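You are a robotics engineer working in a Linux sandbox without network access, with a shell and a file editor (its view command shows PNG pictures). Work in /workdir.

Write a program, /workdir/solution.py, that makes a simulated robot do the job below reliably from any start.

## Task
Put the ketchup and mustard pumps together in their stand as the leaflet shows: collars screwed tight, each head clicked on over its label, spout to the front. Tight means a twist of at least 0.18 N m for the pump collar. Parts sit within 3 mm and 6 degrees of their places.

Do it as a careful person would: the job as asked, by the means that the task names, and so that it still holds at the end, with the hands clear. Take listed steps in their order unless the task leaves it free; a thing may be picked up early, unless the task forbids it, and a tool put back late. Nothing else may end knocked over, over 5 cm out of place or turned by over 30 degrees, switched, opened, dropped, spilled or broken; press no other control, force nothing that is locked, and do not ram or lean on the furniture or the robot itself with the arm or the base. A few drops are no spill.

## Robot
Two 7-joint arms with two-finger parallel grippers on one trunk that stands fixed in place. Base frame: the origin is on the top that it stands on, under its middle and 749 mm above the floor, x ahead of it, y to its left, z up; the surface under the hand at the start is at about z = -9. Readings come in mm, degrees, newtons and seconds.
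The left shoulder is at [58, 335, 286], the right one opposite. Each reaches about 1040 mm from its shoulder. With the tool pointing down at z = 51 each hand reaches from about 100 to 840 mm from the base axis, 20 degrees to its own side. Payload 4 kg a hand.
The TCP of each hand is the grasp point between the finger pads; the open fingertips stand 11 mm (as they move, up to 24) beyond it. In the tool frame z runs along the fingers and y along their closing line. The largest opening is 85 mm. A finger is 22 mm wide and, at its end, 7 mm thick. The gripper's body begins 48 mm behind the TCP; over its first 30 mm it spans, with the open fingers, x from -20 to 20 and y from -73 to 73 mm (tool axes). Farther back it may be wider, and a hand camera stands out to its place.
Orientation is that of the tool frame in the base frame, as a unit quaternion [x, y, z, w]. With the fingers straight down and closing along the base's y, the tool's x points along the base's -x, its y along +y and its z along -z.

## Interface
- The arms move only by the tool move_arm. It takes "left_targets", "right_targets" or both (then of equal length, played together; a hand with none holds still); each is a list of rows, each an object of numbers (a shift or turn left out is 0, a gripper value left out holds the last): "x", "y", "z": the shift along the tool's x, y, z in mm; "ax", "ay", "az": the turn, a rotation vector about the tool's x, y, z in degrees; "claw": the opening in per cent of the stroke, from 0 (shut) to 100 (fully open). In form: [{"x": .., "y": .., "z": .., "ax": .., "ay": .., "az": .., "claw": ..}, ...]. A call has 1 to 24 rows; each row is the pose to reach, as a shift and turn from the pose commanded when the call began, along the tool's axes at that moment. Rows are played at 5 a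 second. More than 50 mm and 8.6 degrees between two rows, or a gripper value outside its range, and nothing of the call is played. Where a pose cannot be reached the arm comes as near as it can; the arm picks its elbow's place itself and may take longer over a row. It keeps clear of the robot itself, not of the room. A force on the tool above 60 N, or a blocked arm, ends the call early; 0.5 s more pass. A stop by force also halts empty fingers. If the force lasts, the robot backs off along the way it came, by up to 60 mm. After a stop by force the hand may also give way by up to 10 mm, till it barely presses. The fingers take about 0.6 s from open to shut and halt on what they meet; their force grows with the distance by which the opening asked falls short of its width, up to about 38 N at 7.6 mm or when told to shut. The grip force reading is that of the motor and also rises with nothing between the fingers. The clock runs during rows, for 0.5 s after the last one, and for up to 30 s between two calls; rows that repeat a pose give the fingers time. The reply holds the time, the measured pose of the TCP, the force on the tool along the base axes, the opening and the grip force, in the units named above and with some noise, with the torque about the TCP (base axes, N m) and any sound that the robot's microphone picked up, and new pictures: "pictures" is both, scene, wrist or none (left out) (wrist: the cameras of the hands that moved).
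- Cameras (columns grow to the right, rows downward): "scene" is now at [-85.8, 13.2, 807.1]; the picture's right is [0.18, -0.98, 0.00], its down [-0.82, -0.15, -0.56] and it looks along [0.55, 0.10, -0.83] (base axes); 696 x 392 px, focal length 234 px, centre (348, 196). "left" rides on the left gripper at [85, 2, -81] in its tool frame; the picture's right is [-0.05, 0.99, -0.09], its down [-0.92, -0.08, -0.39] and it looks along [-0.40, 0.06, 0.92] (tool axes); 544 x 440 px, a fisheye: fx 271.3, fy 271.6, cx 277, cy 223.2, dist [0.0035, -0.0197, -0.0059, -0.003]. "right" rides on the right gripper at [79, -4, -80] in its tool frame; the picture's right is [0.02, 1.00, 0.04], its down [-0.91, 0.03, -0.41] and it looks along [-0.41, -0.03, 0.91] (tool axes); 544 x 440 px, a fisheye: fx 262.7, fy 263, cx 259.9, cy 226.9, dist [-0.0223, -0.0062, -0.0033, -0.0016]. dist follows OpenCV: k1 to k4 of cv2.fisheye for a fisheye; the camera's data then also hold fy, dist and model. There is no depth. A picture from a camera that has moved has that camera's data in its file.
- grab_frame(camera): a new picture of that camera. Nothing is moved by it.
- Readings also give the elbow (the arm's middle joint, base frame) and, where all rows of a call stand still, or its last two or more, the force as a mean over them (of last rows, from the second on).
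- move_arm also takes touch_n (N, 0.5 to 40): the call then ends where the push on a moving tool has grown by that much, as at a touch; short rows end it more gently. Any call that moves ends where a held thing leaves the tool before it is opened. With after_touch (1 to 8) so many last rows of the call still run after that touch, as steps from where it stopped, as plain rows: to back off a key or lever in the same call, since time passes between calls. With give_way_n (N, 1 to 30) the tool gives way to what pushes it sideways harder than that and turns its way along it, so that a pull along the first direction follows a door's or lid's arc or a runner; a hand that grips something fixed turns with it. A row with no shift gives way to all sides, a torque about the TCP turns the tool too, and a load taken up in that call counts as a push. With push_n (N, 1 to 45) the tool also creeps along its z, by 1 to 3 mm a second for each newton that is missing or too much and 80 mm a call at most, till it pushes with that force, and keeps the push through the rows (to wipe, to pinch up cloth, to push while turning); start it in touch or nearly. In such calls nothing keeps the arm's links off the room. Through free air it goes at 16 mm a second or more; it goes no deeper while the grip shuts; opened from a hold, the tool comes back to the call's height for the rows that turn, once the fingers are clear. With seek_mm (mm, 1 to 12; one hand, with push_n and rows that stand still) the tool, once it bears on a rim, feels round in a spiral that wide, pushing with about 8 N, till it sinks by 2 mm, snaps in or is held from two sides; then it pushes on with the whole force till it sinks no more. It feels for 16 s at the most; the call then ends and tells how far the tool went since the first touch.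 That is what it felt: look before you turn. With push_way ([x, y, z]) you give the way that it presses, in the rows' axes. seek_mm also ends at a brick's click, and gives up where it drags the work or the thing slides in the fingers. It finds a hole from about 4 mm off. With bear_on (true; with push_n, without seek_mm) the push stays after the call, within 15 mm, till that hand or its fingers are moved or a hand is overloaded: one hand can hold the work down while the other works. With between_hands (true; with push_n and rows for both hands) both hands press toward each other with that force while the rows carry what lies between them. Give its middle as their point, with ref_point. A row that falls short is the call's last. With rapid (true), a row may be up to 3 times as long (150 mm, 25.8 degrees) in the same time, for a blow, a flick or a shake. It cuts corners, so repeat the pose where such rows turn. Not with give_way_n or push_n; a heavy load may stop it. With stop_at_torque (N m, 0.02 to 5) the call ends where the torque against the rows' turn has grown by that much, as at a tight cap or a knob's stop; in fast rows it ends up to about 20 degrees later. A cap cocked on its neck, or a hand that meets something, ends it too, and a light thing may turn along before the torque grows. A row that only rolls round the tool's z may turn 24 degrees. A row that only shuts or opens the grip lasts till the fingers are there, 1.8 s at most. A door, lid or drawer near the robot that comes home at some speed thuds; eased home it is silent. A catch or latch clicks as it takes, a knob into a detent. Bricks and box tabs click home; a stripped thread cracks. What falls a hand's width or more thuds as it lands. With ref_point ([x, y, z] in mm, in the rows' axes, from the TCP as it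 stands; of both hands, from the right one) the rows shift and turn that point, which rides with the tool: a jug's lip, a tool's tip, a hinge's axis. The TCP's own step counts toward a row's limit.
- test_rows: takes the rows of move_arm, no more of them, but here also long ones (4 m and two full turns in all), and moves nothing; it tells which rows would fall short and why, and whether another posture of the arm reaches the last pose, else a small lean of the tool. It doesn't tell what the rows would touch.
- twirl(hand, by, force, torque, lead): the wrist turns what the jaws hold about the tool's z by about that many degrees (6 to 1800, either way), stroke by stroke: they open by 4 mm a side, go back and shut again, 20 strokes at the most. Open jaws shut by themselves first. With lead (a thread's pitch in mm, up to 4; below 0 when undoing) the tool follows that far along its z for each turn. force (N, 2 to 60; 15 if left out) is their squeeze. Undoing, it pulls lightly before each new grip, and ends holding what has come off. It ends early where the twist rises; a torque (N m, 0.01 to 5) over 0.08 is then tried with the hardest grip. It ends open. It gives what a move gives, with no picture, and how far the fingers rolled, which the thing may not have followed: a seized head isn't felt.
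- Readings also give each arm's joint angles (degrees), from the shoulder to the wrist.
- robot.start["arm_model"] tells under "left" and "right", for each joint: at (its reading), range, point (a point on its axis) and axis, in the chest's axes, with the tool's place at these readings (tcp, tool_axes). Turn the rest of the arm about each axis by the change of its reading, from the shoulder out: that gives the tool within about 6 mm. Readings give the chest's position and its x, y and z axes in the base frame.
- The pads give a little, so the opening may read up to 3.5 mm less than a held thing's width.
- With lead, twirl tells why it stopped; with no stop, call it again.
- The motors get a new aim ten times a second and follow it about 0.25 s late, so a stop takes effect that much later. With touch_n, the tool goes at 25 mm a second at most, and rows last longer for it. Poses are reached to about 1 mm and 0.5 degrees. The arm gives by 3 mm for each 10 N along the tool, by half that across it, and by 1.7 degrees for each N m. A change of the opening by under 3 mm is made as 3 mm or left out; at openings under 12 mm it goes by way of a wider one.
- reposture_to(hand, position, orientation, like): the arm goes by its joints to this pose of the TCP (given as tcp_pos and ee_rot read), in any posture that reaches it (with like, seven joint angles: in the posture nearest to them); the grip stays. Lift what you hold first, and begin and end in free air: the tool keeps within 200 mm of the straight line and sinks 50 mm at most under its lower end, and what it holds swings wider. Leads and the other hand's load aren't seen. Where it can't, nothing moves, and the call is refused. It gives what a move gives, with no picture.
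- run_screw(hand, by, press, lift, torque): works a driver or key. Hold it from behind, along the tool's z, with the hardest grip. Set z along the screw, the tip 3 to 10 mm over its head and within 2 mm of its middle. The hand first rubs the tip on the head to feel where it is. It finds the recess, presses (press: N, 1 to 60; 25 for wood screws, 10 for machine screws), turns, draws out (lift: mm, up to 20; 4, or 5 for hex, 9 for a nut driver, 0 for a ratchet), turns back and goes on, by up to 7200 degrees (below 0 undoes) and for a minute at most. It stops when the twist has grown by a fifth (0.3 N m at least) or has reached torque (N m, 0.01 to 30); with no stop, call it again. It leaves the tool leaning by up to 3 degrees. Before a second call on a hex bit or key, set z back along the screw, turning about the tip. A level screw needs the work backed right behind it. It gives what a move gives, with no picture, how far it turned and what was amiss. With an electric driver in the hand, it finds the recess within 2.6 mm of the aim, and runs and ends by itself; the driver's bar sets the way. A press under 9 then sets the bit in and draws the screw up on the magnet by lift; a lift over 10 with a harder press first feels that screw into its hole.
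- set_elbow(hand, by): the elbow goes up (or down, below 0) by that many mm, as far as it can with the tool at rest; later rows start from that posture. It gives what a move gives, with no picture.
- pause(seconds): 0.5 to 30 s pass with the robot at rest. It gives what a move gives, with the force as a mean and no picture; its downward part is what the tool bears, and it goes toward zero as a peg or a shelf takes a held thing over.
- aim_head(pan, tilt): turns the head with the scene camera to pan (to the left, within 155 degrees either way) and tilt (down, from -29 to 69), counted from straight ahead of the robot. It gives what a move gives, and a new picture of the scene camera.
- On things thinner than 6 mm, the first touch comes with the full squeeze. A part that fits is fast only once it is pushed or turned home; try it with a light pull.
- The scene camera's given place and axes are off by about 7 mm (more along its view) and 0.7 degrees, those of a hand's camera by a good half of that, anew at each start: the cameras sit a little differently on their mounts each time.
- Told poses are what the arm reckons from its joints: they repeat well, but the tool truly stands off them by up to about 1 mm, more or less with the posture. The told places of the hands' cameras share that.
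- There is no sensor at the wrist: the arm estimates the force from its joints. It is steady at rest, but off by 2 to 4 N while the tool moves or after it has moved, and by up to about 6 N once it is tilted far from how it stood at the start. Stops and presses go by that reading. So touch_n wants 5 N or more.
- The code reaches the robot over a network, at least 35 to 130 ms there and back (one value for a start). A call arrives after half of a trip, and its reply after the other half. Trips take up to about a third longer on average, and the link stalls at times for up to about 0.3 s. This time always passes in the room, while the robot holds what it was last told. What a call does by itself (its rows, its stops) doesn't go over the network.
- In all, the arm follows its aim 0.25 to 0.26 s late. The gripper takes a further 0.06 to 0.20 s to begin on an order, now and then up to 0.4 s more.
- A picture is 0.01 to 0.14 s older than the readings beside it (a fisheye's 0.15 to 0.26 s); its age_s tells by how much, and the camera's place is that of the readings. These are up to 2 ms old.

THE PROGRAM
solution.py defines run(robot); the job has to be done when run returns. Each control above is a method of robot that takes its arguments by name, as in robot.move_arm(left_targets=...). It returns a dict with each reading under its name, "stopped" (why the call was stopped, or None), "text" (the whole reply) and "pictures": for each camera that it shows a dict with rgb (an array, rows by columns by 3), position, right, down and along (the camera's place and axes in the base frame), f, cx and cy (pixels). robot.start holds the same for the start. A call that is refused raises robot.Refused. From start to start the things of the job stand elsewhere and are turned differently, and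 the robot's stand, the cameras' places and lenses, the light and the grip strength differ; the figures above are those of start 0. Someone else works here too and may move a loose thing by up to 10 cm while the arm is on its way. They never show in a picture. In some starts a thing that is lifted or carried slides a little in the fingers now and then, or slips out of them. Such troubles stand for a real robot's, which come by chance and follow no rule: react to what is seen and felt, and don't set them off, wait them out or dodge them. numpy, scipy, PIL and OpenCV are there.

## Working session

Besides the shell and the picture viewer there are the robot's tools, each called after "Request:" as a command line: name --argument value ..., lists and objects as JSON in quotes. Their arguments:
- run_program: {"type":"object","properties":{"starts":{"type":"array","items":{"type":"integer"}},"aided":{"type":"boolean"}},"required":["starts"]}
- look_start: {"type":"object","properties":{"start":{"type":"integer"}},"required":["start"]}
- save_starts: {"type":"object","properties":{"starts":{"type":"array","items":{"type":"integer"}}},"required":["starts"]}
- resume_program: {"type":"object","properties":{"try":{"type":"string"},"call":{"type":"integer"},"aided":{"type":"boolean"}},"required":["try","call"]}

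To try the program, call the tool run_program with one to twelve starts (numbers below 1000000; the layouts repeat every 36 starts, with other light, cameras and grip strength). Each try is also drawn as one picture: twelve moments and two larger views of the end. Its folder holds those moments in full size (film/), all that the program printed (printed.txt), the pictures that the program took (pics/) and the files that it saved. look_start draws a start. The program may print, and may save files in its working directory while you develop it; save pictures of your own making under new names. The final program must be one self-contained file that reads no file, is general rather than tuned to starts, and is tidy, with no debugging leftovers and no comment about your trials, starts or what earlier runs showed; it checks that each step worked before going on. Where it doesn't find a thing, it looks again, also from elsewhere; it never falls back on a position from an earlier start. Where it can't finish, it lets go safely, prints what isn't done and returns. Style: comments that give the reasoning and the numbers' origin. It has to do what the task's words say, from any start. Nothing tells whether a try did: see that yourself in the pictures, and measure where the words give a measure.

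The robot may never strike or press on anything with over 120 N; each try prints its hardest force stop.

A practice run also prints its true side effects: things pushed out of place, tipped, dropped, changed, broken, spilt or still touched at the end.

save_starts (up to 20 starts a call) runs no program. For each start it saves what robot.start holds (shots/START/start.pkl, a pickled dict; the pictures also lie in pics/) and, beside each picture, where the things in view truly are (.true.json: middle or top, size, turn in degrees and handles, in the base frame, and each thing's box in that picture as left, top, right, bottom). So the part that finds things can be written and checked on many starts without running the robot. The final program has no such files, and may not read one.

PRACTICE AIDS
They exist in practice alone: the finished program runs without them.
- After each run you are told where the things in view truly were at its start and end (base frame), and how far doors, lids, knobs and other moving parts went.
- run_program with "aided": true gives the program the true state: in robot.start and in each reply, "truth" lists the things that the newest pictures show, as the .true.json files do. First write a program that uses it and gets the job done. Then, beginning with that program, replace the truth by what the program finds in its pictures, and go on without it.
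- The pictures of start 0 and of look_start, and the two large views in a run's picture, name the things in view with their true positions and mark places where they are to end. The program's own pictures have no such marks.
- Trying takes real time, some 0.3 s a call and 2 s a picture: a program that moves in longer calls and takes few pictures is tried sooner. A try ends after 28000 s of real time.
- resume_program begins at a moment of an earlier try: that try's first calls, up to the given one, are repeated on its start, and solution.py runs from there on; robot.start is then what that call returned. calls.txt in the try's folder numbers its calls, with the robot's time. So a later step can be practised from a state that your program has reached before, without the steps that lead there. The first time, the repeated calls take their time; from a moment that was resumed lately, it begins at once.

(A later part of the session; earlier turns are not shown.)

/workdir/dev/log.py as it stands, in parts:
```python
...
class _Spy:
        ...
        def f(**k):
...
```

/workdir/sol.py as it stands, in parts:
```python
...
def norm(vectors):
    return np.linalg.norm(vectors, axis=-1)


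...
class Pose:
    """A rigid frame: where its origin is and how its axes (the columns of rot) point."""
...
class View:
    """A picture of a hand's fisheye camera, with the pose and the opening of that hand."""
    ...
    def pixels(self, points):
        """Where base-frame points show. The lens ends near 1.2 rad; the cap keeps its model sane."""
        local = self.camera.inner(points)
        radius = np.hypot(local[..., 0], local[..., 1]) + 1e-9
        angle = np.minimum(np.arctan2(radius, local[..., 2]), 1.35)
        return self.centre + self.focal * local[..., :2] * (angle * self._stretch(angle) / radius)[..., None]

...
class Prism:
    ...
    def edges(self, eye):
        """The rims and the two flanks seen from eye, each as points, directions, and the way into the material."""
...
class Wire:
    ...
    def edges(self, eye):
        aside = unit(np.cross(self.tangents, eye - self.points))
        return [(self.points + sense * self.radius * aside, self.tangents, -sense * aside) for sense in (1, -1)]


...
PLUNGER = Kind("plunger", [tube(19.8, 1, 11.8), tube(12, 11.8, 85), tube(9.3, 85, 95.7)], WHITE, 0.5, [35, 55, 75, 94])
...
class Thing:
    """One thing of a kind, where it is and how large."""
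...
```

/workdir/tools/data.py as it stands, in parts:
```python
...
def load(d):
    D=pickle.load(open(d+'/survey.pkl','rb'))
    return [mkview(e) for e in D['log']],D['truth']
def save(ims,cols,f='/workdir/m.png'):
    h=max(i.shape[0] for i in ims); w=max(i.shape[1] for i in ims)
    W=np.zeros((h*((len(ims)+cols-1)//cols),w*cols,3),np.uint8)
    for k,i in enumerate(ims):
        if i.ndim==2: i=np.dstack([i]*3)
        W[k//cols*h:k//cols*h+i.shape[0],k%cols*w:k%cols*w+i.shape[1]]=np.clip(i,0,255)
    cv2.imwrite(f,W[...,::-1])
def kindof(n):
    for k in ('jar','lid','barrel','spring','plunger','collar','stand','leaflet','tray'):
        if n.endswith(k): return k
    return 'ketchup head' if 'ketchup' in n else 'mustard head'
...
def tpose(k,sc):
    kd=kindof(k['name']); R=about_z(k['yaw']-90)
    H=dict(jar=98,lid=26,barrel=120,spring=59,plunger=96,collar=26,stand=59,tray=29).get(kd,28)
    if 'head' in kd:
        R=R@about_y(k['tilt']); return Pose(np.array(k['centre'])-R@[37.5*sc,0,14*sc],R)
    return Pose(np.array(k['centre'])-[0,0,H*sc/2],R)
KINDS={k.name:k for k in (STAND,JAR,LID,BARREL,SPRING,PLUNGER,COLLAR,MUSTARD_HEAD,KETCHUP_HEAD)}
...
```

```bash
cd /workdir && cat > tools/lg.sh <<'E'
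#!/bin/bash
# lg.sh rundir pattern before after
sed -E 's/\{"(left|right) joints allow[^]]*\](, )?/{/; s/ \{\}$//' $1/log.txt | grep -B${3:-0} -A${4:-0} -E "$2" | cut -c1-${5:-190}
E
chmod +x tools/lg.sh; tools/lg.sh runs/012_start1 twir 4 9; echo; tools/lg.sh runs/012_start5 twir 2 6;  python3 - <<'E'
import pickle
for s in (1,2,5):
    L=pickle.load(open(f'/workdir/runs/012_start{s}/log.pkl','rb'))
    last={}
    for n,name,k,r in L['calls']:
        for t in r.get('truth') or []:
            if n>400 and 'centre' in t and any(x in t['name'] for x in('stand','jar')):
                v=(tuple(t['centre']),t['yaw'],t['tilt'])
                if t['name'] not in last or max(abs(a-b) for a,b in zip((*v[0],v[1]),(*last[t['name']][0],last[t['name']][1])))>1: print(s,n,t['name'],v); last[t['name']]=v
E
```

```text
559 684.8 l move 3  [490.0, -74.8, 259.8] w 54.7 F [-1.8, -0.7, -1.0]
561 686.4 l move 4  [490.5, -75.8, 217.5] w 54.7 F [0.0, -0.4, 0.1]
563 687.9 l move 4  [490.8, -75.9, 170.0] w 54.7 F [-1.6, -1.4, 1.1]
564 689.8 l move 6 {'touch_n': 8} [489.9, -75.4, 148.1] w 54.7 F [-0.9, -1.1, 0.6]
565 740.4 l twir 0 {'by': 720, 'force': 20, 'torque': 0.3, 'lead': 2} [490.6, -76.8, 146.1] w 66.3 F [-0.2, -1.0, -0.8] {'fingers rolled': 720.0, 'strokes': 5}
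566 791.7 l twir 0 {'by': 720, 'force': 20, 'torque': 0.3, 'lead': 2} [492.1, -76.1, 145.8] w 66.3 F [-1.0, -0.9, -0.9] {'stopped': 'the twist at the wrist rose to the torque asked for', 'fi
567 793.0 l move 2  [492.1, -76.0, 145.7] w 55.1 F [-1.1, -0.8, -0.9]
569 794.5 l move 4  [491.9, -76.4, 196.7] w 55.1 F [-0.5, -1.0, -0.4]
570 795.4 l move 1 {'pictures': 'wrist'} [492.0, -76.5, 195.8] w 55.1 F [-0.5, -1.1, -0.4]
572 797.2 l move 5  [491.6, -76.1, 256.1] w 55.1 F [-1.1, -2.2, -1.4]
573 798.1 l move 1 {'pictures': 'wrist'} [491.6, -76.0, 255.7] w 55.1 F [-1.2, -1.9, -1.4]
    collar measure 0.88 moved [-0.1 1.1 -4.3] err [-1.6 1.8 -5.2] yaw -0.0 tilt 0.0/0
    PLAN collar right mustard head cost 1.5 lean -8 width 46 open 60
575 800.0 l move 4  [491.6, -75.7, 315.2] w 55.1 F [-0.9, -0.3, -0.1]
577 805.1 l move 21  [370.6, 615.8, 331.8] w 55.1 F [-0.5, -2.4, -0.1]

508 594.7 r move 4  [455.8, -110.8, 170.2] w 55.2 F [-3.5, -3.1, -0.9]
509 596.5 r move 6 {'touch_n': 8} [455.0, -110.7, 149.1] w 55.2 F [-2.0, -1.1, -0.4]
510 647.8 r twir 0 {'by': 720, 'force': 20, 'torque': 0.3, 'lead': 2} [454.1, -109.5, 145.9] w 66.4 F [0.2, -0.8, -0.5] {'fingers rolled': 720.0, 'strokes': 5}
511 684.3 r twir 0 {'by': 720, 'force': 20, 'torque': 0.3, 'lead': 2} [454.0, -109.2, 145.0] w 66.4 F [-2.9, -2.5, -0.6] {'stopped': 'the twist at the wrist rose to the torque asked for', 'f
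512 685.4 r move 2  [454.0, -109.2, 144.9] w 55.2 F [-2.9, -2.6, -0.5]
514 686.8 r move 4  [453.3, -109.0, 195.8] w 55.2 F [-1.8, -1.1, -2.7]
515 687.5 r move 1 {'pictures': 'wrist'} [453.1, -108.9, 195.4] w 55.2 F [-1.8, -1.2, -2.7]
517 689.1 r move 5  [454.3, -108.9, 254.5] w 55.2 F [-0.9, -0.3, 0.8]
518 689.9 r move 1 {'pictures': 'wrist'} [454.3, -109.0, 254.0] w 55.2 F [-1.0, -0.3, 0.8]
    collar measure 0.94 moved [-1.9 0.5 1.2] err [-0.5 -1. 2. ] yaw 0.0 tilt 0.0/0
--
563 736.7 l move 4  [378.9, -46.4, 171.3] w 55.2 F [-2.7, -0.5, 3.2]
564 738.5 l move 6 {'touch_n': 8} [379.3, -45.5, 149.0] w 55.2 F [0.0, 0.1, 1.5]
565 788.6 l twir 0 {'by': 720, 'force': 20, 'torque': 0.3, 'lead': 2} [379.6, -44.0, 145.4] w 66.9 F [-0.4, 0.0, 0.0] {'fingers rolled': 720.0, 'strokes': 5}
566 825.4 l twir 0 {'by': 720, 'force': 20, 'torque': 0.3, 'lead': 2} [379.1, -44.0, 145.2] w 66.4 F [-1.4, 0.1, 0.3] {'stopped': 'the twist at the wrist rose to the torque asked for', 'fing
567 826.8 l move 2  [379.1, -44.0, 145.2] w 55.2 F [-1.1, 0.2, 0.1]
569 828.2 l move 4  [379.6, -43.9, 195.9] w 55.2 F [0.6, -1.0, 1.1]
570 828.9 l move 1 {'pictures': 'wrist'} [379.7, -43.7, 195.2] w 55.2 F [0.8, -1.1, 1.1]
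572 830.5 l move 5  [379.2, -44.0, 255.3] w 55.2 F [1.1, -0.8, 0.6]
573 831.3 l move 1 {'pictures': 'wrist'} [379.3, -44.0, 255.4] w 55.2 F [0.2, -0.8, 1.1]
    collar measure 0.87 moved [-0.6 1.2 0.9] err [-0.7 -0.6 1.8] yaw 0.0 tilt 0.0/0
1 401 sauce jar ((493.0, -77.0, 53.0), 134.0, 0)
1 401 sauce jar ((423.0, -4.0, 53.0), -46.0, 0)
1 401 sauce pump stand ((457.0, -41.0, 27.0), 134.0, 0)
1 402 sauce jar ((493.0, -77.0, 53.0), 134.0, 0)
1 402 sauce jar ((423.0, -4.0, 53.0), -46.0, 0)
1 403 sauce jar ((493.0, -77.0, 53.0), 134.0, 0)
1 403 sauce jar ((423.0, -4.0, 53.0), -46.0, 0)
1 405 sauce jar ((493.0, -77.0, 53.0), 134.0, 0)
1 405 sauce jar ((423.0, -4.0, 53.0), -46.0, 0)
1 406 sauce jar ((493.0, -77.0, 53.0), 134.0, 0)
1 406 sauce jar ((423.0, -4.0, 53.0), -46.0, 0)
1 408 sauce jar ((493.0, -77.0, 53.0), 134.0, 0)
1 408 sauce jar ((423.0, -4.0, 53.0), -46.0, 0)
1 409 sauce jar ((493.0, -77.0, 53.0), 134.0, 0)
1 409 sauce jar ((423.0, -4.0, 53.0), -46.0, 0)
1 411 sauce jar ((493.0, -77.0, 53.0), 134.0, 0)
1 411 sauce jar ((423.0, -4.0, 53.0), -46.0, 0)
1 413 sauce jar ((493.0, -77.0, 53.0), 134.0, 0)
1 413 sauce jar ((423.0, -4.0, 53.0), -46.0, 0)
1 415 sauce jar ((493.0, -77.0, 53.0), 134.0, 0)
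1 415 sauce jar ((423.0, -4.0, 53.0), -46.0, 0)
1 417 sauce jar ((493.0, -77.0, 53.0), 134.0, 0)
1 417 sauce jar ((423.0, -4.0, 53.0), -46.0, 0)
1 418 sauce jar ((493.0, -77.0, 53.0), 134.0, 0)
1 418 sauce jar ((423.0, -4.0, 53.0), -46.0, 0)
1 420 sauce jar ((493.0, -77.0, 53.0), 134.0, 0)
1 420 sauce jar ((423.0, -4.0, 53.0), -46.0, 0)
1 421 sauce jar ((493.0, -77.0, 53.0), 134.0, 0)
1 421 sauce jar ((423.0, -4.0, 53.0), -46.0, 0)
1 423 sauce jar ((493.0, -77.0, 53.0), 134.0, 0)
1 423 sauce jar ((423.0, -4.0, 53.0), -46.0, 0)
1 424 sauce jar ((493.0, -77.0, 53.0), 134.0, 0)
1 424 sauce jar ((423.0, -4.0, 53.0), -46.0, 0)
1 425 sauce jar ((493.0, -77.0, 53.0), 134.0, 0)
1 425 sauce jar ((423.0, -4.0, 53.0), -46.0, 0)
1 427 sauce jar ((493.0, -77.0, 53.0), 134.0, 0)
1 427 sauce jar ((423.0, -4.0, 53.0), -46.0, 0)
1 429 sauce jar ((493.0, -77.0, 53.0), 134.0, 0)
1 429 sauce jar ((423.0, -4.0, 53.0), -46.0, 0)
1 431 sauce jar ((493.0, -77.0, 53.0), 134.0, 0)
1 431 sauce jar ((423.0, -4.0, 53.0), -46.0, 0)
1 432 sauce jar ((493.0, -77.0, 53.0), 134.0, 0)
1 432 sauce jar ((423.0, -4.0, 53.0), -46.0, 0)
1 434 sauce jar ((493.0, -77.0, 53.0), 134.0, 0)
1 434 sauce jar ((423.0, -4.0, 53.0), -46.0, 0)
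1 435 sauce jar ((493.0, -77.0, 53.0), 134.0, 0)
1 435 sauce jar ((423.0, -4.0, 53.0), -46.0, 0)
1 437 sauce jar ((493.0, -77.0, 53.0), 134.0, 0)
1 437 sauce jar ((423.0, -4.0, 53.0), -46.0, 0)
1 438 sauce jar ((493.0, -77.0, 53.0), 134.0, 0)
1 438 sauce jar ((423.0, -4.0, 53.0), -46.0, 0)
1 439 sauce jar ((493.0, -77.0, 53.0), 134.0, 0)
1 439 sauce jar ((423.0, -4.0, 53.0), -46.0, 0)
1 440 sauce jar ((493.0, -77.0, 53.0), 134.0, 0)
1 440 sauce jar ((423.0, -4.0, 53.0), -46.0, 0)
1 441 sauce jar ((493.0, -77.0, 53.0), 134.0, 0)
1 441 sauce jar ((423.0, -4.0, 53.0), -46.0, 0)
1 442 sauce jar ((493.0, -77.0, 53.0), 134.0, 0)
1 442 sauce jar ((423.0, -4.0, 53.0), -46.0, 0)
1 444 sauce jar ((493.0, -77.0, 53.0), 134.0, 0)
1 444 sauce jar ((423.0, -4.0, 53.0), -46.0, 0)
1 445 sauce jar ((493.0, -77.0, 53.0), 134.0, 0)
1 445 sauce jar ((423.0, -4.0, 53.0), -46.0, 0)
1 447 sauce jar ((493.0, -77.0, 53.0), 134.0, 0)
1 447 sauce jar ((423.0, -4.0, 53.0), -46.0, 0)
1 448 sauce jar ((493.0, -77.0, 53.0), 134.0, 0)
1 448 sauce jar ((423.0, -4.0, 53.0), -46.0, 0)
1 450 sauce jar ((493.0, -77.0, 53.0), 134.0, 0)
1 450 sauce jar ((423.0, -4.0, 53.0), -46.0, 0)
1 452 sauce jar ((493.0, -77.0, 53.0), 134.0, 0)
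1 452 sauce jar ((423.0, -4.0, 53.0), -46.0, 0)
1 453 sauce jar ((493.0, -77.0, 53.0), 134.0, 0)
1 453 sauce jar ((423.0, -4.0, 53.0), -46.0, 0)
1 455 sauce jar ((493.0, -77.0, 53.0), 134.0, 0)
1 455 sauce jar ((423.0, -4.0, 53.0), -46.0, 0)
1 456 sauce jar ((493.0, -77.0, 53.0), 134.0, 0)
1 456 sauce jar ((423.0, -4.0, 53.0), -46.0, 0)
1 458 sauce jar ((493.0, -77.0, 53.0), 134.0, 0)
1 458 sauce jar ((423.0, -4.0, 53.0), -46.0, 0)
1 459 sauce jar ((493.0, -77.0, 53.0), 134.0, 0)
1 459 sauce jar ((423.0, -4.0, 53.0), -46.0, 0)
1 460 sauce jar ((493.0, -77.0, 53.0), 134.0, 0)
1 460 sauce jar ((423.0, -4.0, 53.0), -46.0, 0)
1 462 sauce jar ((493.0, -77.0, 53.0), 134.0, 0)
1 462 sauce jar ((423.0, -4.0, 53.0), -46.0, 0)
1 464 sauce jar ((493.0, -77.0, 53.0), 134.0, 0)
1 464 sauce jar ((423.0, -4.0, 53.0), -46.0, 0)
1 466 sauce jar ((493.0, -77.0, 53.0), 134.0, 0)
1 466 sauce jar ((423.0, -4.0, 53.0), -46.0, 0)
1 467 sauce jar ((493.0, -77.0, 53.0), 134.0, 0)
1 467 sauce jar ((423.0, -4.0, 53.0), -46.0, 0)
1 469 sauce jar ((493.0, -77.0, 53.0), 134.0, 0)
1 469 sauce jar ((423.0, -4.0, 53.0), -46.0, 0)
1 470 sauce jar ((493.0, -77.0, 53.0), 134.0, 0)
1 470 sauce jar ((423.0, -4.0, 53.0), -46.0, 0)
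1 472 sauce jar ((493.0, -77.0, 53.0), 134.0, 0)
1 472 sauce jar ((423.0, -4.0, 53.0), -46.0, 0)
1 473 sauce jar ((493.0, -77.0, 53.0), 134.0, 0)
1 473 sauce jar ((423.0, -4.0, 53.0), -46.0, 0)
1 474 sauce jar ((493.0, -77.0, 53.0), 134.0, 0)
1 474 sauce jar ((423.0, -4.0, 53.0), -46.0, 0)
1 475 sauce jar ((493.0, -77.0, 53.0), 134.0, 0)
1 475 sauce jar ((423.0, -4.0, 53.0), -46.0, 0)
1 476 sauce jar ((493.0, -77.0, 53.0), 134.0, 0)
1 476 sauce jar ((423.0, -4.0, 53.0), -46.0, 0)
1 477 sauce jar ((493.0, -77.0, 53.0), 134.0, 0)
1 477 sauce jar ((423.0, -4.0, 53.0), -46.0, 0)
1 479 sauce jar ((493.0, -77.0, 53.0), 134.0, 0)
1 479 sauce jar ((423.0, -4.0, 53.0), -46.0, 0)
1 480 sauce jar ((493.0, -77.0, 53.0), 134.0, 0)
1 480 sauce jar ((423.0, -4.0, 53.0), -46.0, 0)
1 482 sauce jar ((493.0, -77.0, 53.0), 134.0, 0)
1 482 sauce jar ((423.0, -4.0, 53.0), -46.0, 0)
1 483 sauce jar ((493.0, -77.0, 53.0), 134.0, 0)
1 483 sauce jar ((423.0, -4.0, 53.0), -46.0, 0)
1 485 sauce jar ((493.0, -77.0, 53.0), 134.0, 0)
1 485 sauce jar ((423.0, -4.0, 53.0), -46.0, 0)
1 487 sauce jar ((493.0, -77.0, 53.0), 134.0, 0)
1 487 sauce jar ((423.0, -4.0, 53.0), -46.0, 0)
1 489 sauce jar ((493.0, -77.0, 53.0), 134.0, 0)
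1 489 sauce jar ((423.0, -4.0, 53.0), -46.0, 0)
1 491 sauce jar ((493.0, -77.0, 53.0), 134.0, 0)
1 491 sauce jar ((423.0, -4.0, 53.0), -46.0, 0)
1 492 sauce jar ((493.0, -77.0, 53.0), 134.0, 0)
1 492 sauce jar ((423.0, -4.0, 53.0), -46.0, 0)
1 494 sauce jar ((493.0, -77.0, 53.0), 134.0, 0)
1 494 sauce jar ((423.0, -4.0, 53.0), -46.0, 0)
1 495 sauce jar ((493.0, -77.0, 53.0), 134.0, 0)
1 495 sauce jar ((423.0, -4.0, 53.0), -46.0, 0)
1 497 sauce jar ((493.0, -77.0, 53.0), 134.0, 0)
1 497 sauce jar ((423.0, -4.0, 53.0), -46.0, 0)
1 498 sauce jar ((493.0, -77.0, 53.0), 134.0, 0)
1 498 sauce jar ((423.0, -4.0, 53.0), -46.0, 0)
1 499 sauce jar ((493.0, -77.0, 53.0), 134.0, 0)
1 499 sauce jar ((423.0, -4.0, 53.0), -46.0, 0)
1 501 sauce jar ((493.0, -77.0, 53.0), 134.0, 0)
1 501 sauce jar ((423.0, -4.0, 53.0), -46.0, 0)
1 503 sauce jar ((493.0, -77.0, 53.0), 134.0, 0)
1 503 sauce jar ((423.0, -4.0, 53.0), -46.0, 0)
1 505 sauce jar ((493.0, -77.0, 53.0), 134.0, 0)
1 505 sauce jar ((423.0, -4.0, 53.0), -46.0, 0)
1 506 sauce jar ((493.0, -77.0, 53.0), 134.0, 0)
1 506 sauce jar ((423.0, -4.0, 53.0), -46.0, 0)
1 508 sauce jar ((493.0, -77.0, 53.0), 134.0, 0)
1 508 sauce jar ((423.0, -4.0, 53.0), -46.0, 0)
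1 509 sauce jar ((493.0, -77.0, 53.0), 134.0, 0)
1 509 sauce jar ((423.0, -4.0, 53.0), -46.0, 0)
1 511 sauce jar ((493.0, -77.0, 53.0), 134.0, 0)
1 511 sauce jar ((423.0, -4.0, 53.0), -46.0, 0)
1 512 sauce jar ((493.0, -77.0, 53.0), 134.0, 0)
1 512 sauce jar ((423.0, -4.0, 53.0), -46.0, 0)
1 513 sauce jar ((493.0, -77.0, 53.0), 134.0, 0)
1 513 sauce jar ((423.0, -4.0, 53.0), -46.0, 0)
1 514 sauce jar ((493.0, -77.0, 53.0), 134.0, 0)
1 514 sauce jar ((423.0, -4.0, 53.0), -46.0, 0)
1 515 sauce jar ((493.0, -77.0, 53.0), 134.0, 0)
1 515 sauce jar ((423.0, -4.0, 53.0), -46.0, 0)
1 516 sauce jar ((493.0, -77.0, 53.0), 134.0, 0)
1 516 sauce jar ((423.0, -4.0, 53.0), -46.0, 0)
1 518 sauce jar ((493.0, -77.0, 53.0), 134.0, 0)
1 518 sauce jar ((423.0, -4.0, 53.0), -46.0, 0)
1 519 sauce jar ((493.0, -77.0, 53.0), 134.0, 0)
1 519 sauce jar ((423.0, -4.0, 53.0), -46.0, 0)
1 521 sauce jar ((493.0, -77.0, 53.0), 134.0, 0)
1 521 sauce jar ((423.0, -4.0, 53.0), -46.0, 0)
1 522 sauce jar ((493.0, -77.0, 53.0), 134.0, 0)
1 522 sauce jar ((423.0, -4.0, 53.0), -46.0, 0)
1 524 sauce jar ((493.0, -77.0, 53.0), 134.0, 0)
1 524 sauce jar ((423.0, -4.0, 53.0), -46.0, 0)
1 526 sauce jar ((493.0, -77.0, 53.0), 134.0, 0)
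1 526 sauce jar ((423.0, -4.0, 53.0), -46.0, 0)
1 527 sauce jar ((493.0, -77.0, 53.0), 134.0, 0)
1 527 sauce jar ((423.0, -4.0, 53.0), -46.0, 0)
1 529 sauce jar ((493.0, -77.0, 53.0), 134.0, 0)
1 529 sauce jar ((423.0, -4.0, 53.0), -46.0, 0)
1 530 sauce jar ((493.0, -77.0, 53.0), 134.0, 0)
1 530 sauce jar ((423.0, -4.0, 53.0), -46.0, 0)
1 532 sauce jar ((493.0, -77.0, 53.0), 134.0, 0)
1 532 sauce jar ((423.0, -4.0, 53.0), -46.0, 0)
1 533 sauce jar ((493.0, -77.0, 53.0), 134.0, 0)
1 533 sauce jar ((423.0, -4.0, 53.0), -46.0, 0)
1 534 sauce jar ((493.0, -77.0, 53.0), 134.0, 0)
1 534 sauce jar ((423.0, -4.0, 53.0), -46.0, 0)
1 536 sauce jar ((493.0, -77.0, 53.0), 134.0, 0)
1 536 sauce jar ((423.0, -4.0, 53.0), -46.0, 0)
1 538 sauce jar ((493.0, -77.0, 53.0), 134.0, 0)
1 538 sauce jar ((423.0, -4.0, 53.0), -46.0, 0)
1 540 sauce jar ((493.0, -77.0, 53.0), 134.0, 0)
1 540 sauce jar ((423.0, -4.0, 53.0), -46.0, 0)
1 541 sauce jar ((493.0, -77.0, 53.0), 134.0, 0)
1 541 sauce jar ((423.0, -4.0, 53.0), -46.0, 0)
1 543 sauce jar ((493.0, -77.0, 53.0), 134.0, 0)
1 543 sauce jar ((423.0, -4.0, 53.0), -46.0, 0)
1 544 sauce jar ((493.0, -77.0, 53.0), 134.0, 0)
1 544 sauce jar ((423.0, -4.0, 53.0), -46.0, 0)
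1 546 sauce jar ((493.0, -77.0, 53.0), 134.0, 0)
1 546 sauce jar ((423.0, -4.0, 53.0), -46.0, 0)
1 547 sauce jar ((493.0, -77.0, 53.0), 134.0, 0)
1 547 sauce jar ((423.0, -4.0, 53.0), -46.0, 0)
1 548 sauce jar ((493.0, -77.0, 53.0), 134.0, 0)
1 548 sauce jar ((423.0, -4.0, 53.0), -46.0, 0)
1 549 sauce jar ((492.0, -77.0, 53.0), 134.0, 0)
1 549 sauce jar ((423.0, -4.0, 53.0), -46.0, 0)
1 550 sauce jar ((492.0, -77.0, 53.0), 134.0, 0)
1 550 sauce jar ((423.0, -4.0, 53.0), -46.0, 0)
1 551 sauce jar ((492.0, -77.0, 53.0), 134.0, 0)
1 551 sauce jar ((423.0, -4.0, 53.0), -46.0, 0)
1 553 sauce jar ((492.0, -77.0, 53.0), 134.0, 0)
1 553 sauce jar ((423.0, -4.0, 53.0), -46.0, 0)
1 554 sauce jar ((492.0, -77.0, 53.0), 134.0, 0)
1 554 sauce jar ((423.0, -4.0, 53.0), -46.0, 0)
1 556 sauce jar ((492.0, -77.0, 53.0), 134.0, 0)
1 556 sauce jar ((423.0, -4.0, 53.0), -46.0, 0)
1 557 sauce jar ((492.0, -77.0, 53.0), 134.0, 0)
1 557 sauce jar ((423.0, -4.0, 53.0), -46.0, 0)
1 559 sauce jar ((492.0, -77.0, 53.0), 134.0, 0)
1 559 sauce jar ((423.0, -4.0, 53.0), -46.0, 0)
1 561 sauce jar ((492.0, -77.0, 53.0), 134.0, 0)
1 561 sauce jar ((423.0, -4.0, 53.0), -46.0, 0)
1 563 sauce jar ((492.0, -77.0, 53.0), 134.0, 0)
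1 563 sauce jar ((423.0, -4.0, 53.0), -46.0, 0)
1 564 sauce jar ((492.0, -77.0, 53.0), 134.0, 0)
1 564 sauce jar ((423.0, -4.0, 53.0), -46.0, 0)
1 565 sauce jar ((491.0, -77.0, 53.0), 134.0, 0)
1 565 sauce jar ((423.0, -4.0, 53.0), -46.0, 0)
1 566 sauce jar ((492.0, -76.0, 53.0), 135.0, 0)
1 566 sauce jar ((423.0, -4.0, 53.0), -46.0, 0)
1 567 sauce jar ((492.0, -76.0, 53.0), 135.0, 0)
1 567 sauce jar ((423.0, -4.0, 53.0), -46.0, 0)
1 569 sauce jar ((492.0, -76.0, 53.0), 135.0, 0)
1 569 sauce jar ((423.0, -4.0, 53.0), -46.0, 0)
1 570 sauce jar ((492.0, -76.0, 53.0), 135.0, 0)
1 570 sauce jar ((423.0, -4.0, 53.0), -46.0, 0)
1 572 sauce jar ((492.0, -76.0, 53.0), 135.0, 0)
1 572 sauce jar ((423.0, -4.0, 53.0), -46.0, 0)
1 573 sauce jar ((492.0, -76.0, 53.0), 135.0, 0)
1 573 sauce jar ((423.0, -4.0, 53.0), -46.0, 0)
1 575 sauce jar ((492.0, -76.0, 53.0), 135.0, 0)
1 575 sauce jar ((423.0, -4.0, 53.0), -46.0, 0)
1 577 sauce jar ((492.0, -76.0, 53.0), 135.0, 0)
1 577 sauce jar ((423.0, -4.0, 53.0), -46.0, 0)
1 579 sauce jar ((492.0, -76.0, 53.0), 135.0, 0)
< truncated lines 280-423 >
2 489 sauce jar ((490.0, 135.0, 49.0), 90.0, 0)
2 489 sauce jar ((490.0, 236.0, 49.0), -90.0, 0)
2 491 sauce jar ((490.0, 135.0, 49.0), 90.0, 0)
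2 491 sauce jar ((490.0, 236.0, 49.0), -90.0, 0)
2 492 sauce jar ((490.0, 135.0, 49.0), 90.0, 0)
2 492 sauce jar ((490.0, 236.0, 49.0), -90.0, 0)
2 493 sauce jar ((489.0, 135.0, 49.0), 89.0, 0)
2 493 sauce jar ((490.0, 236.0, 49.0), -90.0, 0)
2 494 sauce jar ((489.0, 135.0, 49.0), 89.0, 0)
2 494 sauce jar ((490.0, 236.0, 49.0), -90.0, 0)
2 495 sauce jar ((489.0, 135.0, 49.0), 89.0, 0)
2 495 sauce jar ((490.0, 236.0, 49.0), -90.0, 0)
2 497 sauce jar ((489.0, 135.0, 49.0), 89.0, 0)
2 497 sauce jar ((490.0, 236.0, 49.0), -90.0, 0)
2 498 sauce jar ((489.0, 135.0, 49.0), 89.0, 0)
2 498 sauce jar ((490.0, 236.0, 49.0), -90.0, 0)
2 500 sauce jar ((489.0, 135.0, 49.0), 89.0, 0)
2 500 sauce jar ((490.0, 236.0, 49.0), -90.0, 0)
2 501 sauce jar ((489.0, 135.0, 49.0), 89.0, 0)
2 501 sauce jar ((490.0, 236.0, 49.0), -90.0, 0)
2 503 sauce jar ((489.0, 135.0, 49.0), 89.0, 0)
2 503 sauce jar ((490.0, 236.0, 49.0), -90.0, 0)
2 505 sauce jar ((489.0, 135.0, 49.0), 89.0, 0)
2 505 sauce jar ((490.0, 236.0, 49.0), -90.0, 0)
2 507 sauce jar ((489.0, 135.0, 49.0), 89.0, 0)
2 507 sauce jar ((490.0, 236.0, 49.0), -90.0, 0)
2 509 sauce jar ((489.0, 135.0, 49.0), 89.0, 0)
2 509 sauce jar ((490.0, 236.0, 49.0), -90.0, 0)
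2 510 sauce jar ((489.0, 135.0, 49.0), 89.0, 0)
2 510 sauce jar ((490.0, 236.0, 49.0), -90.0, 0)
2 512 sauce jar ((489.0, 135.0, 49.0), 89.0, 0)
2 512 sauce jar ((490.0, 236.0, 49.0), -90.0, 0)
2 513 sauce jar ((489.0, 135.0, 49.0), 89.0, 0)
2 513 sauce jar ((490.0, 236.0, 49.0), -90.0, 0)
5 401 sauce jar ((454.0, -110.0, 53.0), 139.0, 0)
5 401 sauce jar ((379.0, -45.0, 53.0), -41.0, 0)
5 401 sauce pump stand ((416.0, -77.0, 26.0), 139.0, 0)
5 402 sauce jar ((454.0, -110.0, 53.0), 139.0, 0)
5 402 sauce jar ((379.0, -45.0, 53.0), -41.0, 0)
5 404 sauce jar ((454.0, -110.0, 53.0), 139.0, 0)
5 404 sauce jar ((379.0, -45.0, 53.0), -41.0, 0)
5 405 sauce jar ((454.0, -110.0, 53.0), 139.0, 0)
5 405 sauce jar ((379.0, -45.0, 53.0), -41.0, 0)
5 407 sauce jar ((454.0, -110.0, 53.0), 139.0, 0)
5 407 sauce jar ((379.0, -45.0, 53.0), -41.0, 0)
5 408 sauce jar ((454.0, -110.0, 53.0), 139.0, 0)
5 408 sauce jar ((379.0, -45.0, 53.0), -41.0, 0)
5 409 sauce jar ((454.0, -110.0, 53.0), 139.0, 0)
5 409 sauce jar ((379.0, -45.0, 53.0), -41.0, 0)
5 411 sauce jar ((454.0, -110.0, 53.0), 139.0, 0)
5 411 sauce jar ((379.0, -45.0, 53.0), -41.0, 0)
5 413 sauce jar ((454.0, -110.0, 53.0), 139.0, 0)
5 413 sauce jar ((379.0, -45.0, 53.0), -41.0, 0)
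5 415 sauce jar ((454.0, -110.0, 53.0), 139.0, 0)
5 415 sauce jar ((379.0, -45.0, 53.0), -41.0, 0)
5 416 sauce jar ((454.0, -110.0, 53.0), 139.0, 0)
5 416 sauce jar ((379.0, -45.0, 53.0), -41.0, 0)
5 418 sauce jar ((454.0, -110.0, 53.0), 139.0, 0)
5 418 sauce jar ((379.0, -45.0, 53.0), -41.0, 0)
5 419 sauce jar ((454.0, -110.0, 53.0), 139.0, 0)
5 419 sauce jar ((379.0, -45.0, 53.0), -41.0, 0)
5 421 sauce jar ((454.0, -110.0, 53.0), 139.0, 0)
5 421 sauce jar ((379.0, -45.0, 53.0), -41.0, 0)
5 422 sauce jar ((454.0, -110.0, 53.0), 139.0, 0)
5 422 sauce jar ((379.0, -45.0, 53.0), -41.0, 0)
5 423 sauce jar ((454.0, -110.0, 53.0), 139.0, 0)
5 423 sauce jar ((379.0, -45.0, 53.0), -41.0, 0)
5 424 sauce jar ((454.0, -110.0, 53.0), 139.0, 0)
5 424 sauce jar ((379.0, -45.0, 53.0), -41.0, 0)
5 425 sauce jar ((454.0, -110.0, 53.0), 139.0, 0)
5 425 sauce jar ((379.0, -45.0, 53.0), -41.0, 0)
5 426 sauce jar ((454.0, -110.0, 53.0), 139.0, 0)
5 426 sauce jar ((379.0, -45.0, 53.0), -41.0, 0)
5 428 sauce jar ((454.0, -110.0, 53.0), 139.0, 0)
5 428 sauce jar ((379.0, -45.0, 53.0), -41.0, 0)
5 429 sauce jar ((454.0, -110.0, 53.0), 139.0, 0)
5 429 sauce jar ((379.0, -45.0, 53.0), -41.0, 0)
5 431 sauce jar ((454.0, -110.0, 53.0), 139.0, 0)
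5 431 sauce jar ((379.0, -45.0, 53.0), -41.0, 0)
5 432 sauce jar ((454.0, -110.0, 53.0), 139.0, 0)
5 432 sauce jar ((379.0, -45.0, 53.0), -41.0, 0)
5 434 sauce jar ((454.0, -110.0, 53.0), 139.0, 0)
5 434 sauce jar ((379.0, -45.0, 53.0), -41.0, 0)
5 436 sauce jar ((454.0, -110.0, 53.0), 139.0, 0)
5 436 sauce jar ((379.0, -45.0, 53.0), -41.0, 0)
5 437 sauce jar ((454.0, -110.0, 53.0), 139.0, 0)
5 437 sauce jar ((379.0, -45.0, 53.0), -41.0, 0)
5 439 sauce jar ((454.0, -110.0, 53.0), 139.0, 0)
5 439 sauce jar ((379.0, -45.0, 53.0), -41.0, 0)
5 440 sauce jar ((454.0, -110.0, 53.0), 139.0, 0)
5 440 sauce jar ((379.0, -45.0, 53.0), -41.0, 0)
5 442 sauce jar ((454.0, -110.0, 53.0), 139.0, 0)
5 442 sauce jar ((379.0, -45.0, 53.0), -41.0, 0)
5 443 sauce jar ((454.0, -110.0, 53.0), 139.0, 0)
5 443 sauce jar ((379.0, -45.0, 53.0), -41.0, 0)
5 444 sauce jar ((454.0, -110.0, 53.0), 139.0, 0)
5 444 sauce jar ((379.0, -45.0, 53.0), -41.0, 0)
5 446 sauce jar ((454.0, -110.0, 53.0), 139.0, 0)
5 446 sauce jar ((379.0, -45.0, 53.0), -41.0, 0)
5 448 sauce jar ((454.0, -110.0, 53.0), 139.0, 0)
5 448 sauce jar ((379.0, -45.0, 53.0), -41.0, 0)
5 450 sauce jar ((454.0, -110.0, 53.0), 139.0, 0)
5 450 sauce jar ((379.0, -45.0, 53.0), -41.0, 0)
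5 451 sauce jar ((454.0, -110.0, 53.0), 139.0, 0)
5 451 sauce jar ((379.0, -45.0, 53.0), -41.0, 0)
5 453 sauce jar ((454.0, -110.0, 53.0), 139.0, 0)
5 453 sauce jar ((379.0, -45.0, 53.0), -41.0, 0)
5 454 sauce jar ((454.0, -110.0, 53.0), 139.0, 0)
5 454 sauce jar ((379.0, -45.0, 53.0), -41.0, 0)
5 456 sauce jar ((454.0, -110.0, 53.0), 139.0, 0)
5 456 sauce jar ((379.0, -45.0, 53.0), -41.0, 0)
5 457 sauce jar ((454.0, -110.0, 53.0), 139.0, 0)
5 457 sauce jar ((379.0, -45.0, 53.0), -41.0, 0)
5 458 sauce jar ((454.0, -110.0, 53.0), 139.0, 0)
5 458 sauce jar ((379.0, -45.0, 53.0), -41.0, 0)
5 459 sauce jar ((454.0, -110.0, 53.0), 139.0, 0)
5 459 sauce jar ((379.0, -45.0, 53.0), -41.0, 0)
5 460 sauce jar ((454.0, -110.0, 53.0), 139.0, 0)
5 460 sauce jar ((379.0, -45.0, 53.0), -41.0, 0)
5 461 sauce jar ((454.0, -110.0, 53.0), 139.0, 0)
5 461 sauce jar ((379.0, -45.0, 53.0), -41.0, 0)
5 463 sauce jar ((454.0, -110.0, 53.0), 139.0, 0)
5 463 sauce jar ((379.0, -45.0, 53.0), -41.0, 0)
5 464 sauce jar ((454.0, -110.0, 53.0), 139.0, 0)
5 464 sauce jar ((379.0, -45.0, 53.0), -41.0, 0)
5 466 sauce jar ((454.0, -110.0, 53.0), 139.0, 0)
5 466 sauce jar ((379.0, -45.0, 53.0), -41.0, 0)
5 467 sauce jar ((454.0, -110.0, 53.0), 139.0, 0)
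5 467 sauce jar ((379.0, -45.0, 53.0), -41.0, 0)
5 469 sauce jar ((454.0, -110.0, 53.0), 139.0, 0)
5 469 sauce jar ((379.0, -45.0, 53.0), -41.0, 0)
5 471 sauce jar ((454.0, -110.0, 53.0), 139.0, 0)
5 471 sauce jar ((379.0, -45.0, 53.0), -41.0, 0)
5 472 sauce jar ((454.0, -110.0, 53.0), 139.0, 0)
5 472 sauce jar ((379.0, -45.0, 53.0), -41.0, 0)
5 474 sauce jar ((454.0, -110.0, 53.0), 139.0, 0)
5 474 sauce jar ((379.0, -45.0, 53.0), -41.0, 0)
5 475 sauce jar ((454.0, -110.0, 53.0), 139.0, 0)
5 475 sauce jar ((379.0, -45.0, 53.0), -41.0, 0)
5 477 sauce jar ((454.0, -110.0, 53.0), 139.0, 0)
5 477 sauce jar ((379.0, -45.0, 53.0), -41.0, 0)
5 478 sauce jar ((454.0, -110.0, 53.0), 139.0, 0)
5 478 sauce jar ((379.0, -45.0, 53.0), -41.0, 0)
5 479 sauce jar ((454.0, -110.0, 53.0), 139.0, 0)
5 479 sauce jar ((379.0, -45.0, 53.0), -41.0, 0)
5 481 sauce jar ((454.0, -110.0, 53.0), 139.0, 0)
5 481 sauce jar ((379.0, -45.0, 53.0), -41.0, 0)
5 483 sauce jar ((454.0, -110.0, 53.0), 139.0, 0)
5 483 sauce jar ((379.0, -45.0, 53.0), -41.0, 0)
5 485 sauce jar ((454.0, -110.0, 53.0), 139.0, 0)
5 485 sauce jar ((379.0, -45.0, 53.0), -41.0, 0)
5 486 sauce jar ((454.0, -110.0, 53.0), 139.0, 0)
5 486 sauce jar ((379.0, -45.0, 53.0), -41.0, 0)
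5 488 sauce jar ((454.0, -110.0, 53.0), 139.0, 0)
5 488 sauce jar ((379.0, -45.0, 53.0), -41.0, 0)
5 489 sauce jar ((454.0, -110.0, 53.0), 139.0, 0)
5 489 sauce jar ((379.0, -45.0, 53.0), -41.0, 0)
5 491 sauce jar ((454.0, -110.0, 53.0), 139.0, 0)
5 491 sauce jar ((379.0, -45.0, 53.0), -41.0, 0)
5 492 sauce jar ((454.0, -110.0, 53.0), 139.0, 0)
5 492 sauce jar ((379.0, -45.0, 53.0), -41.0, 0)
5 493 sauce jar ((454.0, -110.0, 53.0), 139.0, 0)
5 493 sauce jar ((379.0, -45.0, 53.0), -41.0, 0)
5 494 sauce jar ((455.0, -110.0, 53.0), 139.0, 0)
5 494 sauce jar ((379.0, -45.0, 53.0), -41.0, 0)
5 495 sauce jar ((455.0, -110.0, 53.0), 139.0, 0)
5 495 sauce jar ((379.0, -45.0, 53.0), -41.0, 0)
5 496 sauce jar ((455.0, -110.0, 53.0), 139.0, 0)
5 496 sauce jar ((379.0, -45.0, 53.0), -41.0, 0)
5 498 sauce jar ((455.0, -110.0, 53.0), 139.0, 0)
5 498 sauce jar ((379.0, -45.0, 53.0), -41.0, 0)
5 499 sauce jar ((455.0, -110.0, 53.0), 139.0, 0)
5 499 sauce jar ((379.0, -45.0, 53.0), -41.0, 0)
5 501 sauce jar ((455.0, -110.0, 53.0), 139.0, 0)
5 501 sauce jar ((379.0, -45.0, 53.0), -41.0, 0)
5 502 sauce jar ((455.0, -110.0, 53.0), 139.0, 0)
5 502 sauce jar ((379.0, -45.0, 53.0), -41.0, 0)
5 504 sauce jar ((455.0, -110.0, 53.0), 139.0, 0)
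5 504 sauce jar ((379.0, -45.0, 53.0), -41.0, 0)
5 506 sauce jar ((455.0, -110.0, 53.0), 139.0, 0)
5 506 sauce jar ((379.0, -45.0, 53.0), -41.0, 0)
5 508 sauce jar ((455.0, -110.0, 53.0), 139.0, 0)
5 508 sauce jar ((379.0, -45.0, 53.0), -41.0, 0)
5 509 sauce jar ((455.0, -110.0, 53.0), 139.0, 0)
5 509 sauce jar ((379.0, -45.0, 53.0), -41.0, 0)
5 510 sauce jar ((454.0, -110.0, 53.0), 139.0, 0)
5 510 sauce jar ((379.0, -45.0, 53.0), -41.0, 0)
5 511 sauce jar ((454.0, -109.0, 53.0), 140.0, 0)
5 511 sauce jar ((379.0, -45.0, 53.0), -41.0, 0)
5 512 sauce jar ((454.0, -109.0, 53.0), 140.0, 0)
5 512 sauce jar ((379.0, -45.0, 53.0), -41.0, 0)
5 514 sauce jar ((454.0, -109.0, 53.0), 140.0, 0)
5 514 sauce jar ((379.0, -45.0, 53.0), -41.0, 0)
5 515 sauce jar ((454.0, -109.0, 53.0), 140.0, 0)
5 515 sauce jar ((379.0, -45.0, 53.0), -41.0, 0)
5 517 sauce jar ((454.0, -109.0, 53.0), 140.0, 0)
5 517 sauce jar ((379.0, -45.0, 53.0), -41.0, 0)
5 518 sauce jar ((454.0, -109.0, 53.0), 140.0, 0)
5 518 sauce jar ((379.0, -45.0, 53.0), -41.0, 0)
5 520 sauce jar ((454.0, -109.0, 53.0), 140.0, 0)
5 520 sauce jar ((379.0, -45.0, 53.0), -41.0, 0)
5 522 sauce jar ((454.0, -109.0, 53.0), 140.0, 0)
5 522 sauce jar ((379.0, -45.0, 53.0), -41.0, 0)
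5 524 sauce jar ((454.0, -109.0, 53.0), 140.0, 0)
5 524 sauce jar ((379.0, -45.0, 53.0), -41.0, 0)
5 526 sauce jar ((454.0, -109.0, 53.0), 140.0, 0)
5 526 sauce jar ((379.0, -45.0, 53.0), -41.0, 0)
5 527 sauce jar ((454.0, -109.0, 53.0), 140.0, 0)
5 527 sauce jar ((379.0, -45.0, 53.0), -41.0, 0)
5 529 sauce jar ((454.0, -109.0, 53.0), 140.0, 0)
5 529 sauce jar ((379.0, -45.0, 53.0), -41.0, 0)
5 530 sauce jar ((454.0, -109.0, 53.0), 140.0, 0)
5 530 sauce jar ((379.0, -45.0, 53.0), -41.0, 0)
5 532 sauce jar ((454.0, -109.0, 53.0), 140.0, 0)
5 532 sauce jar ((379.0, -45.0, 53.0), -41.0, 0)
5 533 sauce jar ((454.0, -109.0, 53.0), 140.0, 0)
5 533 sauce jar ((379.0, -45.0, 53.0), -41.0, 0)
5 534 sauce jar ((454.0, -109.0, 53.0), 140.0, 0)
5 534 sauce jar ((379.0, -45.0, 53.0), -41.0, 0)
5 536 sauce jar ((454.0, -109.0, 53.0), 140.0, 0)
5 536 sauce jar ((379.0, -45.0, 53.0), -41.0, 0)
5 538 sauce jar ((454.0, -109.0, 53.0), 140.0, 0)
5 538 sauce jar ((379.0, -45.0, 53.0), -41.0, 0)
5 540 sauce jar ((454.0, -109.0, 53.0), 140.0, 0)
5 540 sauce jar ((379.0, -45.0, 53.0), -41.0, 0)
5 541 sauce jar ((454.0, -109.0, 53.0), 140.0, 0)
5 541 sauce jar ((379.0, -45.0, 53.0), -41.0, 0)
5 543 sauce jar ((454.0, -109.0, 53.0), 140.0, 0)
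5 543 sauce jar ((379.0, -45.0, 53.0), -41.0, 0)
5 544 sauce jar ((454.0, -109.0, 53.0), 140.0, 0)
5 544 sauce jar ((379.0, -45.0, 53.0), -41.0, 0)
5 546 sauce jar ((454.0, -109.0, 53.0), 140.0, 0)
5 546 sauce jar ((379.0, -45.0, 53.0), -41.0, 0)
5 547 sauce jar ((454.0, -109.0, 53.0), 140.0, 0)
5 547 sauce jar ((379.0, -45.0, 53.0), -41.0, 0)
5 548 sauce jar ((454.0, -109.0, 53.0), 140.0, 0)
5 548 sauce jar ((379.0, -45.0, 53.0), -41.0, 0)
5 549 sauce jar ((454.0, -109.0, 53.0), 140.0, 0)
5 549 sauce jar ((379.0, -45.0, 53.0), -41.0, 0)
5 550 sauce jar ((454.0, -109.0, 53.0), 140.0, 0)
5 550 sauce jar ((379.0, -45.0, 53.0), -41.0, 0)
5 551 sauce jar ((454.0, -109.0, 53.0), 140.0, 0)
5 551 sauce jar ((379.0, -45.0, 53.0), -41.0, 0)
5 553 sauce jar ((454.0, -109.0, 53.0), 140.0, 0)
5 553 sauce jar ((379.0, -45.0, 53.0), -41.0, 0)
5 554 sauce jar ((454.0, -109.0, 53.0), 140.0, 0)
5 554 sauce jar ((379.0, -45.0, 53.0), -41.0, 0)
5 556 sauce jar ((454.0, -109.0, 53.0), 140.0, 0)
5 556 sauce jar ((379.0, -45.0, 53.0), -41.0, 0)
5 557 sauce jar ((454.0, -109.0, 53.0), 140.0, 0)
5 557 sauce jar ((379.0, -45.0, 53.0), -41.0, 0)
5 559 sauce jar ((454.0, -109.0, 53.0), 140.0, 0)
5 559 sauce jar ((379.0, -45.0, 53.0), -41.0, 0)
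5 561 sauce jar ((454.0, -109.0, 53.0), 140.0, 0)
5 561 sauce jar ((379.0, -45.0, 53.0), -41.0, 0)
5 563 sauce jar ((454.0, -109.0, 53.0), 140.0, 0)
5 563 sauce jar ((379.0, -45.0, 53.0), -41.0, 0)
5 564 sauce jar ((454.0, -109.0, 53.0), 140.0, 0)
5 564 sauce jar ((379.0, -45.0, 53.0), -41.0, 0)
5 565 sauce jar ((454.0, -109.0, 53.0), 140.0, 0)
5 565 sauce jar ((379.0, -44.0, 53.0), -42.0, 0)
5 566 sauce jar ((454.0, -109.0, 53.0), 140.0, 0)
5 566 sauce jar ((379.0, -44.0, 53.0), -40.0, 0)
5 567 sauce jar ((454.0, -109.0, 53.0), 140.0, 0)
5 567 sauce jar ((379.0, -44.0, 53.0), -40.0, 0)
5 569 sauce jar ((454.0, -109.0, 53.0), 140.0, 0)
5 569 sauce jar ((379.0, -44.0, 53.0), -40.0, 0)
5 570 sauce jar ((454.0, -109.0, 53.0), 140.0, 0)
5 570 sauce jar ((379.0, -44.0, 53.0), -40.0, 0)
5 572 sauce jar ((454.0, -109.0, 53.0), 140.0, 0)
5 572 sauce jar ((379.0, -44.0, 53.0), -40.0, 0)
5 573 sauce jar ((454.0, -109.0, 53.0), 140.0, 0)
5 573 sauce jar ((379.0, -44.0, 53.0), -40.0, 0)
5 575 sauce jar ((454.0, -109.0, 53.0), 140.0, 0)
5 575 sauce jar ((379.0, -44.0, 53.0), -40.0, 0)
5 577 sauce jar ((454.0, -109.0, 53.0), 140.0, 0)
5 577 sauce jar ((379.0, -44.0, 53.0), -40.0, 0)
5 579 sauce jar ((454.0, -109.0, 53.0), 140.0, 0)
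5 579 sauce jar ((379.0, -44.0, 53.0), -40.0, 0)
5 581 sauce jar ((454.0, -109.0, 53.0), 140.0, 0)
5 581 sauce jar ((379.0, -44.0, 53.0), -40.0, 0)
5 583 sauce jar ((454.0, -109.0, 53.0), 140.0, 0)
5 583 sauce jar ((379.0, -44.0, 53.0), -40.0, 0)
5 584 sauce jar ((454.0, -109.0, 53.0), 140.0, 0)
5 584 sauce jar ((379.0, -44.0, 53.0), -40.0, 0)
5 586 sauce jar ((454.0, -109.0, 53.0), 140.0, 0)
5 586 sauce jar ((379.0, -44.0, 53.0), -40.0, 0)
5 587 sauce jar ((454.0, -109.0, 53.0), 140.0, 0)
5 587 sauce jar ((379.0, -44.0, 53.0), -40.0, 0)
5 589 sauce jar ((454.0, -109.0, 53.0), 140.0, 0)
5 589 sauce jar ((379.0, -44.0, 53.0), -40.0, 0)
5 590 sauce jar ((454.0, -109.0, 53.0), 140.0, 0)
5 590 sauce jar ((379.0, -44.0, 53.0), -40.0, 0)
5 591 sauce jar ((454.0, -109.0, 53.0), 140.0, 0)
5 591 sauce jar ((379.0, -44.0, 53.0), -40.0, 0)
5 593 sauce jar ((454.0, -109.0, 53.0), 140.0, 0)
5 593 sauce jar ((379.0, -44.0, 53.0), -40.0, 0)
5 595 sauce jar ((454.0, -109.0, 53.0), 140.0, 0)
5 595 sauce jar ((379.0, -44.0, 53.0), -40.0, 0)
5 597 sauce jar ((454.0, -109.0, 53.0), 140.0, 0)
5 597 sauce jar ((379.0, -44.0, 53.0), -40.0, 0)
5 598 sauce jar ((454.0, -109.0, 53.0), 140.0, 0)
5 598 sauce jar ((379.0, -44.0, 53.0), -40.0, 0)
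```

```bash
cd /workdir; cat > tools/replay.py <<'E'
from data import *
import os,re
class Run:
    def __init__(s,d):
        s.d='/workdir/runs/'+d; s.L=pickle.load(open(s.d+'/log.pkl','rb'))
        s.pics=[(n,k,r) for n,name,k,r in s.L['calls'] if r.get('pictures')]
        fs=sorted([f for f in os.listdir(s.d+'/pics') if f.endswith('.png') and not f.startswith('000')],key=lambda f:int(f.split('_')[0]))
        s.files=dict(zip([p[0] for p in s.pics],fs[-len(s.pics):])); s.by={n:r for n,name,k,r in s.L['calls']}
        s.sc=next(f[5] for f in s.L['fits']) if s.L.get('fits') else 1; s.ns=[p[0] for p in s.pics]
    def view(s,n):
        r=s.by[n]; side=list(r['pictures'])[0]; p=dict(r['pictures'][side]); p['rgb']=cv2.imread(s.d+'/pics/'+s.files[n])[...,::-1]
        v=View(side,p,Pose(r[side+'_tcp_pos'],Rotation.from_quat(r[side+'_ee_rot']).as_matrix()),r[side+'_width'])
        a=s.L['arms'][side]; v.camera=v.told@Pose(a[0],a[1]); v.white=a[2]; return v
    def things(s,n):
        return [Thing(KINDS[kindof(k['name'])],tpose(k,s.sc),s.sc) for k in s.by[n]['truth'] if 'centre' in k and kindof(k['name']) in KINDS]
    def fits(s,n): return [(f[2],Thing(KINDS[f[1]],Pose(f[3],f[4]),f[5])) for f in s.L['fits'] if f[0]==n]
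E
cd tools; python3 - <<'E' | head -30
from replay import *
ims=[]
for d in ('012_start1','012_start5'):
    R=Run(d); n=R.ns[-1]; v=R.view(n); T=R.things(n)
    im=cv2.resize(v.rgb,None,fx=1.5,fy=1.5,interpolation=cv2.INTER_CUBIC)
    for l,t in R.fits(n):
        for x in v.pixels(t.edges(v.camera.pos,[o for o in T if norm(o.middle-t.middle)>12])[0]): cv2.circle(im,tuple(np.rint(x*1.5+.25).astype(int)),1,(0,255,0) if t.kind is not PLUNGER else (255,0,255),-1)
    ims.append(im)
    print([(k['name'],k['centre'],k['tilt']) for k in R.by[n]['truth'] if 'plunger' in k['name'] or 'barrel' in k['name']])
save(ims,2)
E
```

```text
[('pump barrel', [424.0, -4.0, 73.0], 0), ('pump plunger', [492.0, -76.0, 126.0], 0), ('pump barrel', [492.0, -76.0, 73.0], 0), ('pump plunger', [424.0, -4.0, 126.0], 0)]
[('pump barrel', [454.0, -109.0, 73.0], 0), ('pump plunger', [379.0, -44.0, 126.0], 0), ('pump barrel', [379.0, -45.0, 73.0], 0), ('pump plunger', [454.0, -110.0, 126.0], 0)]
```

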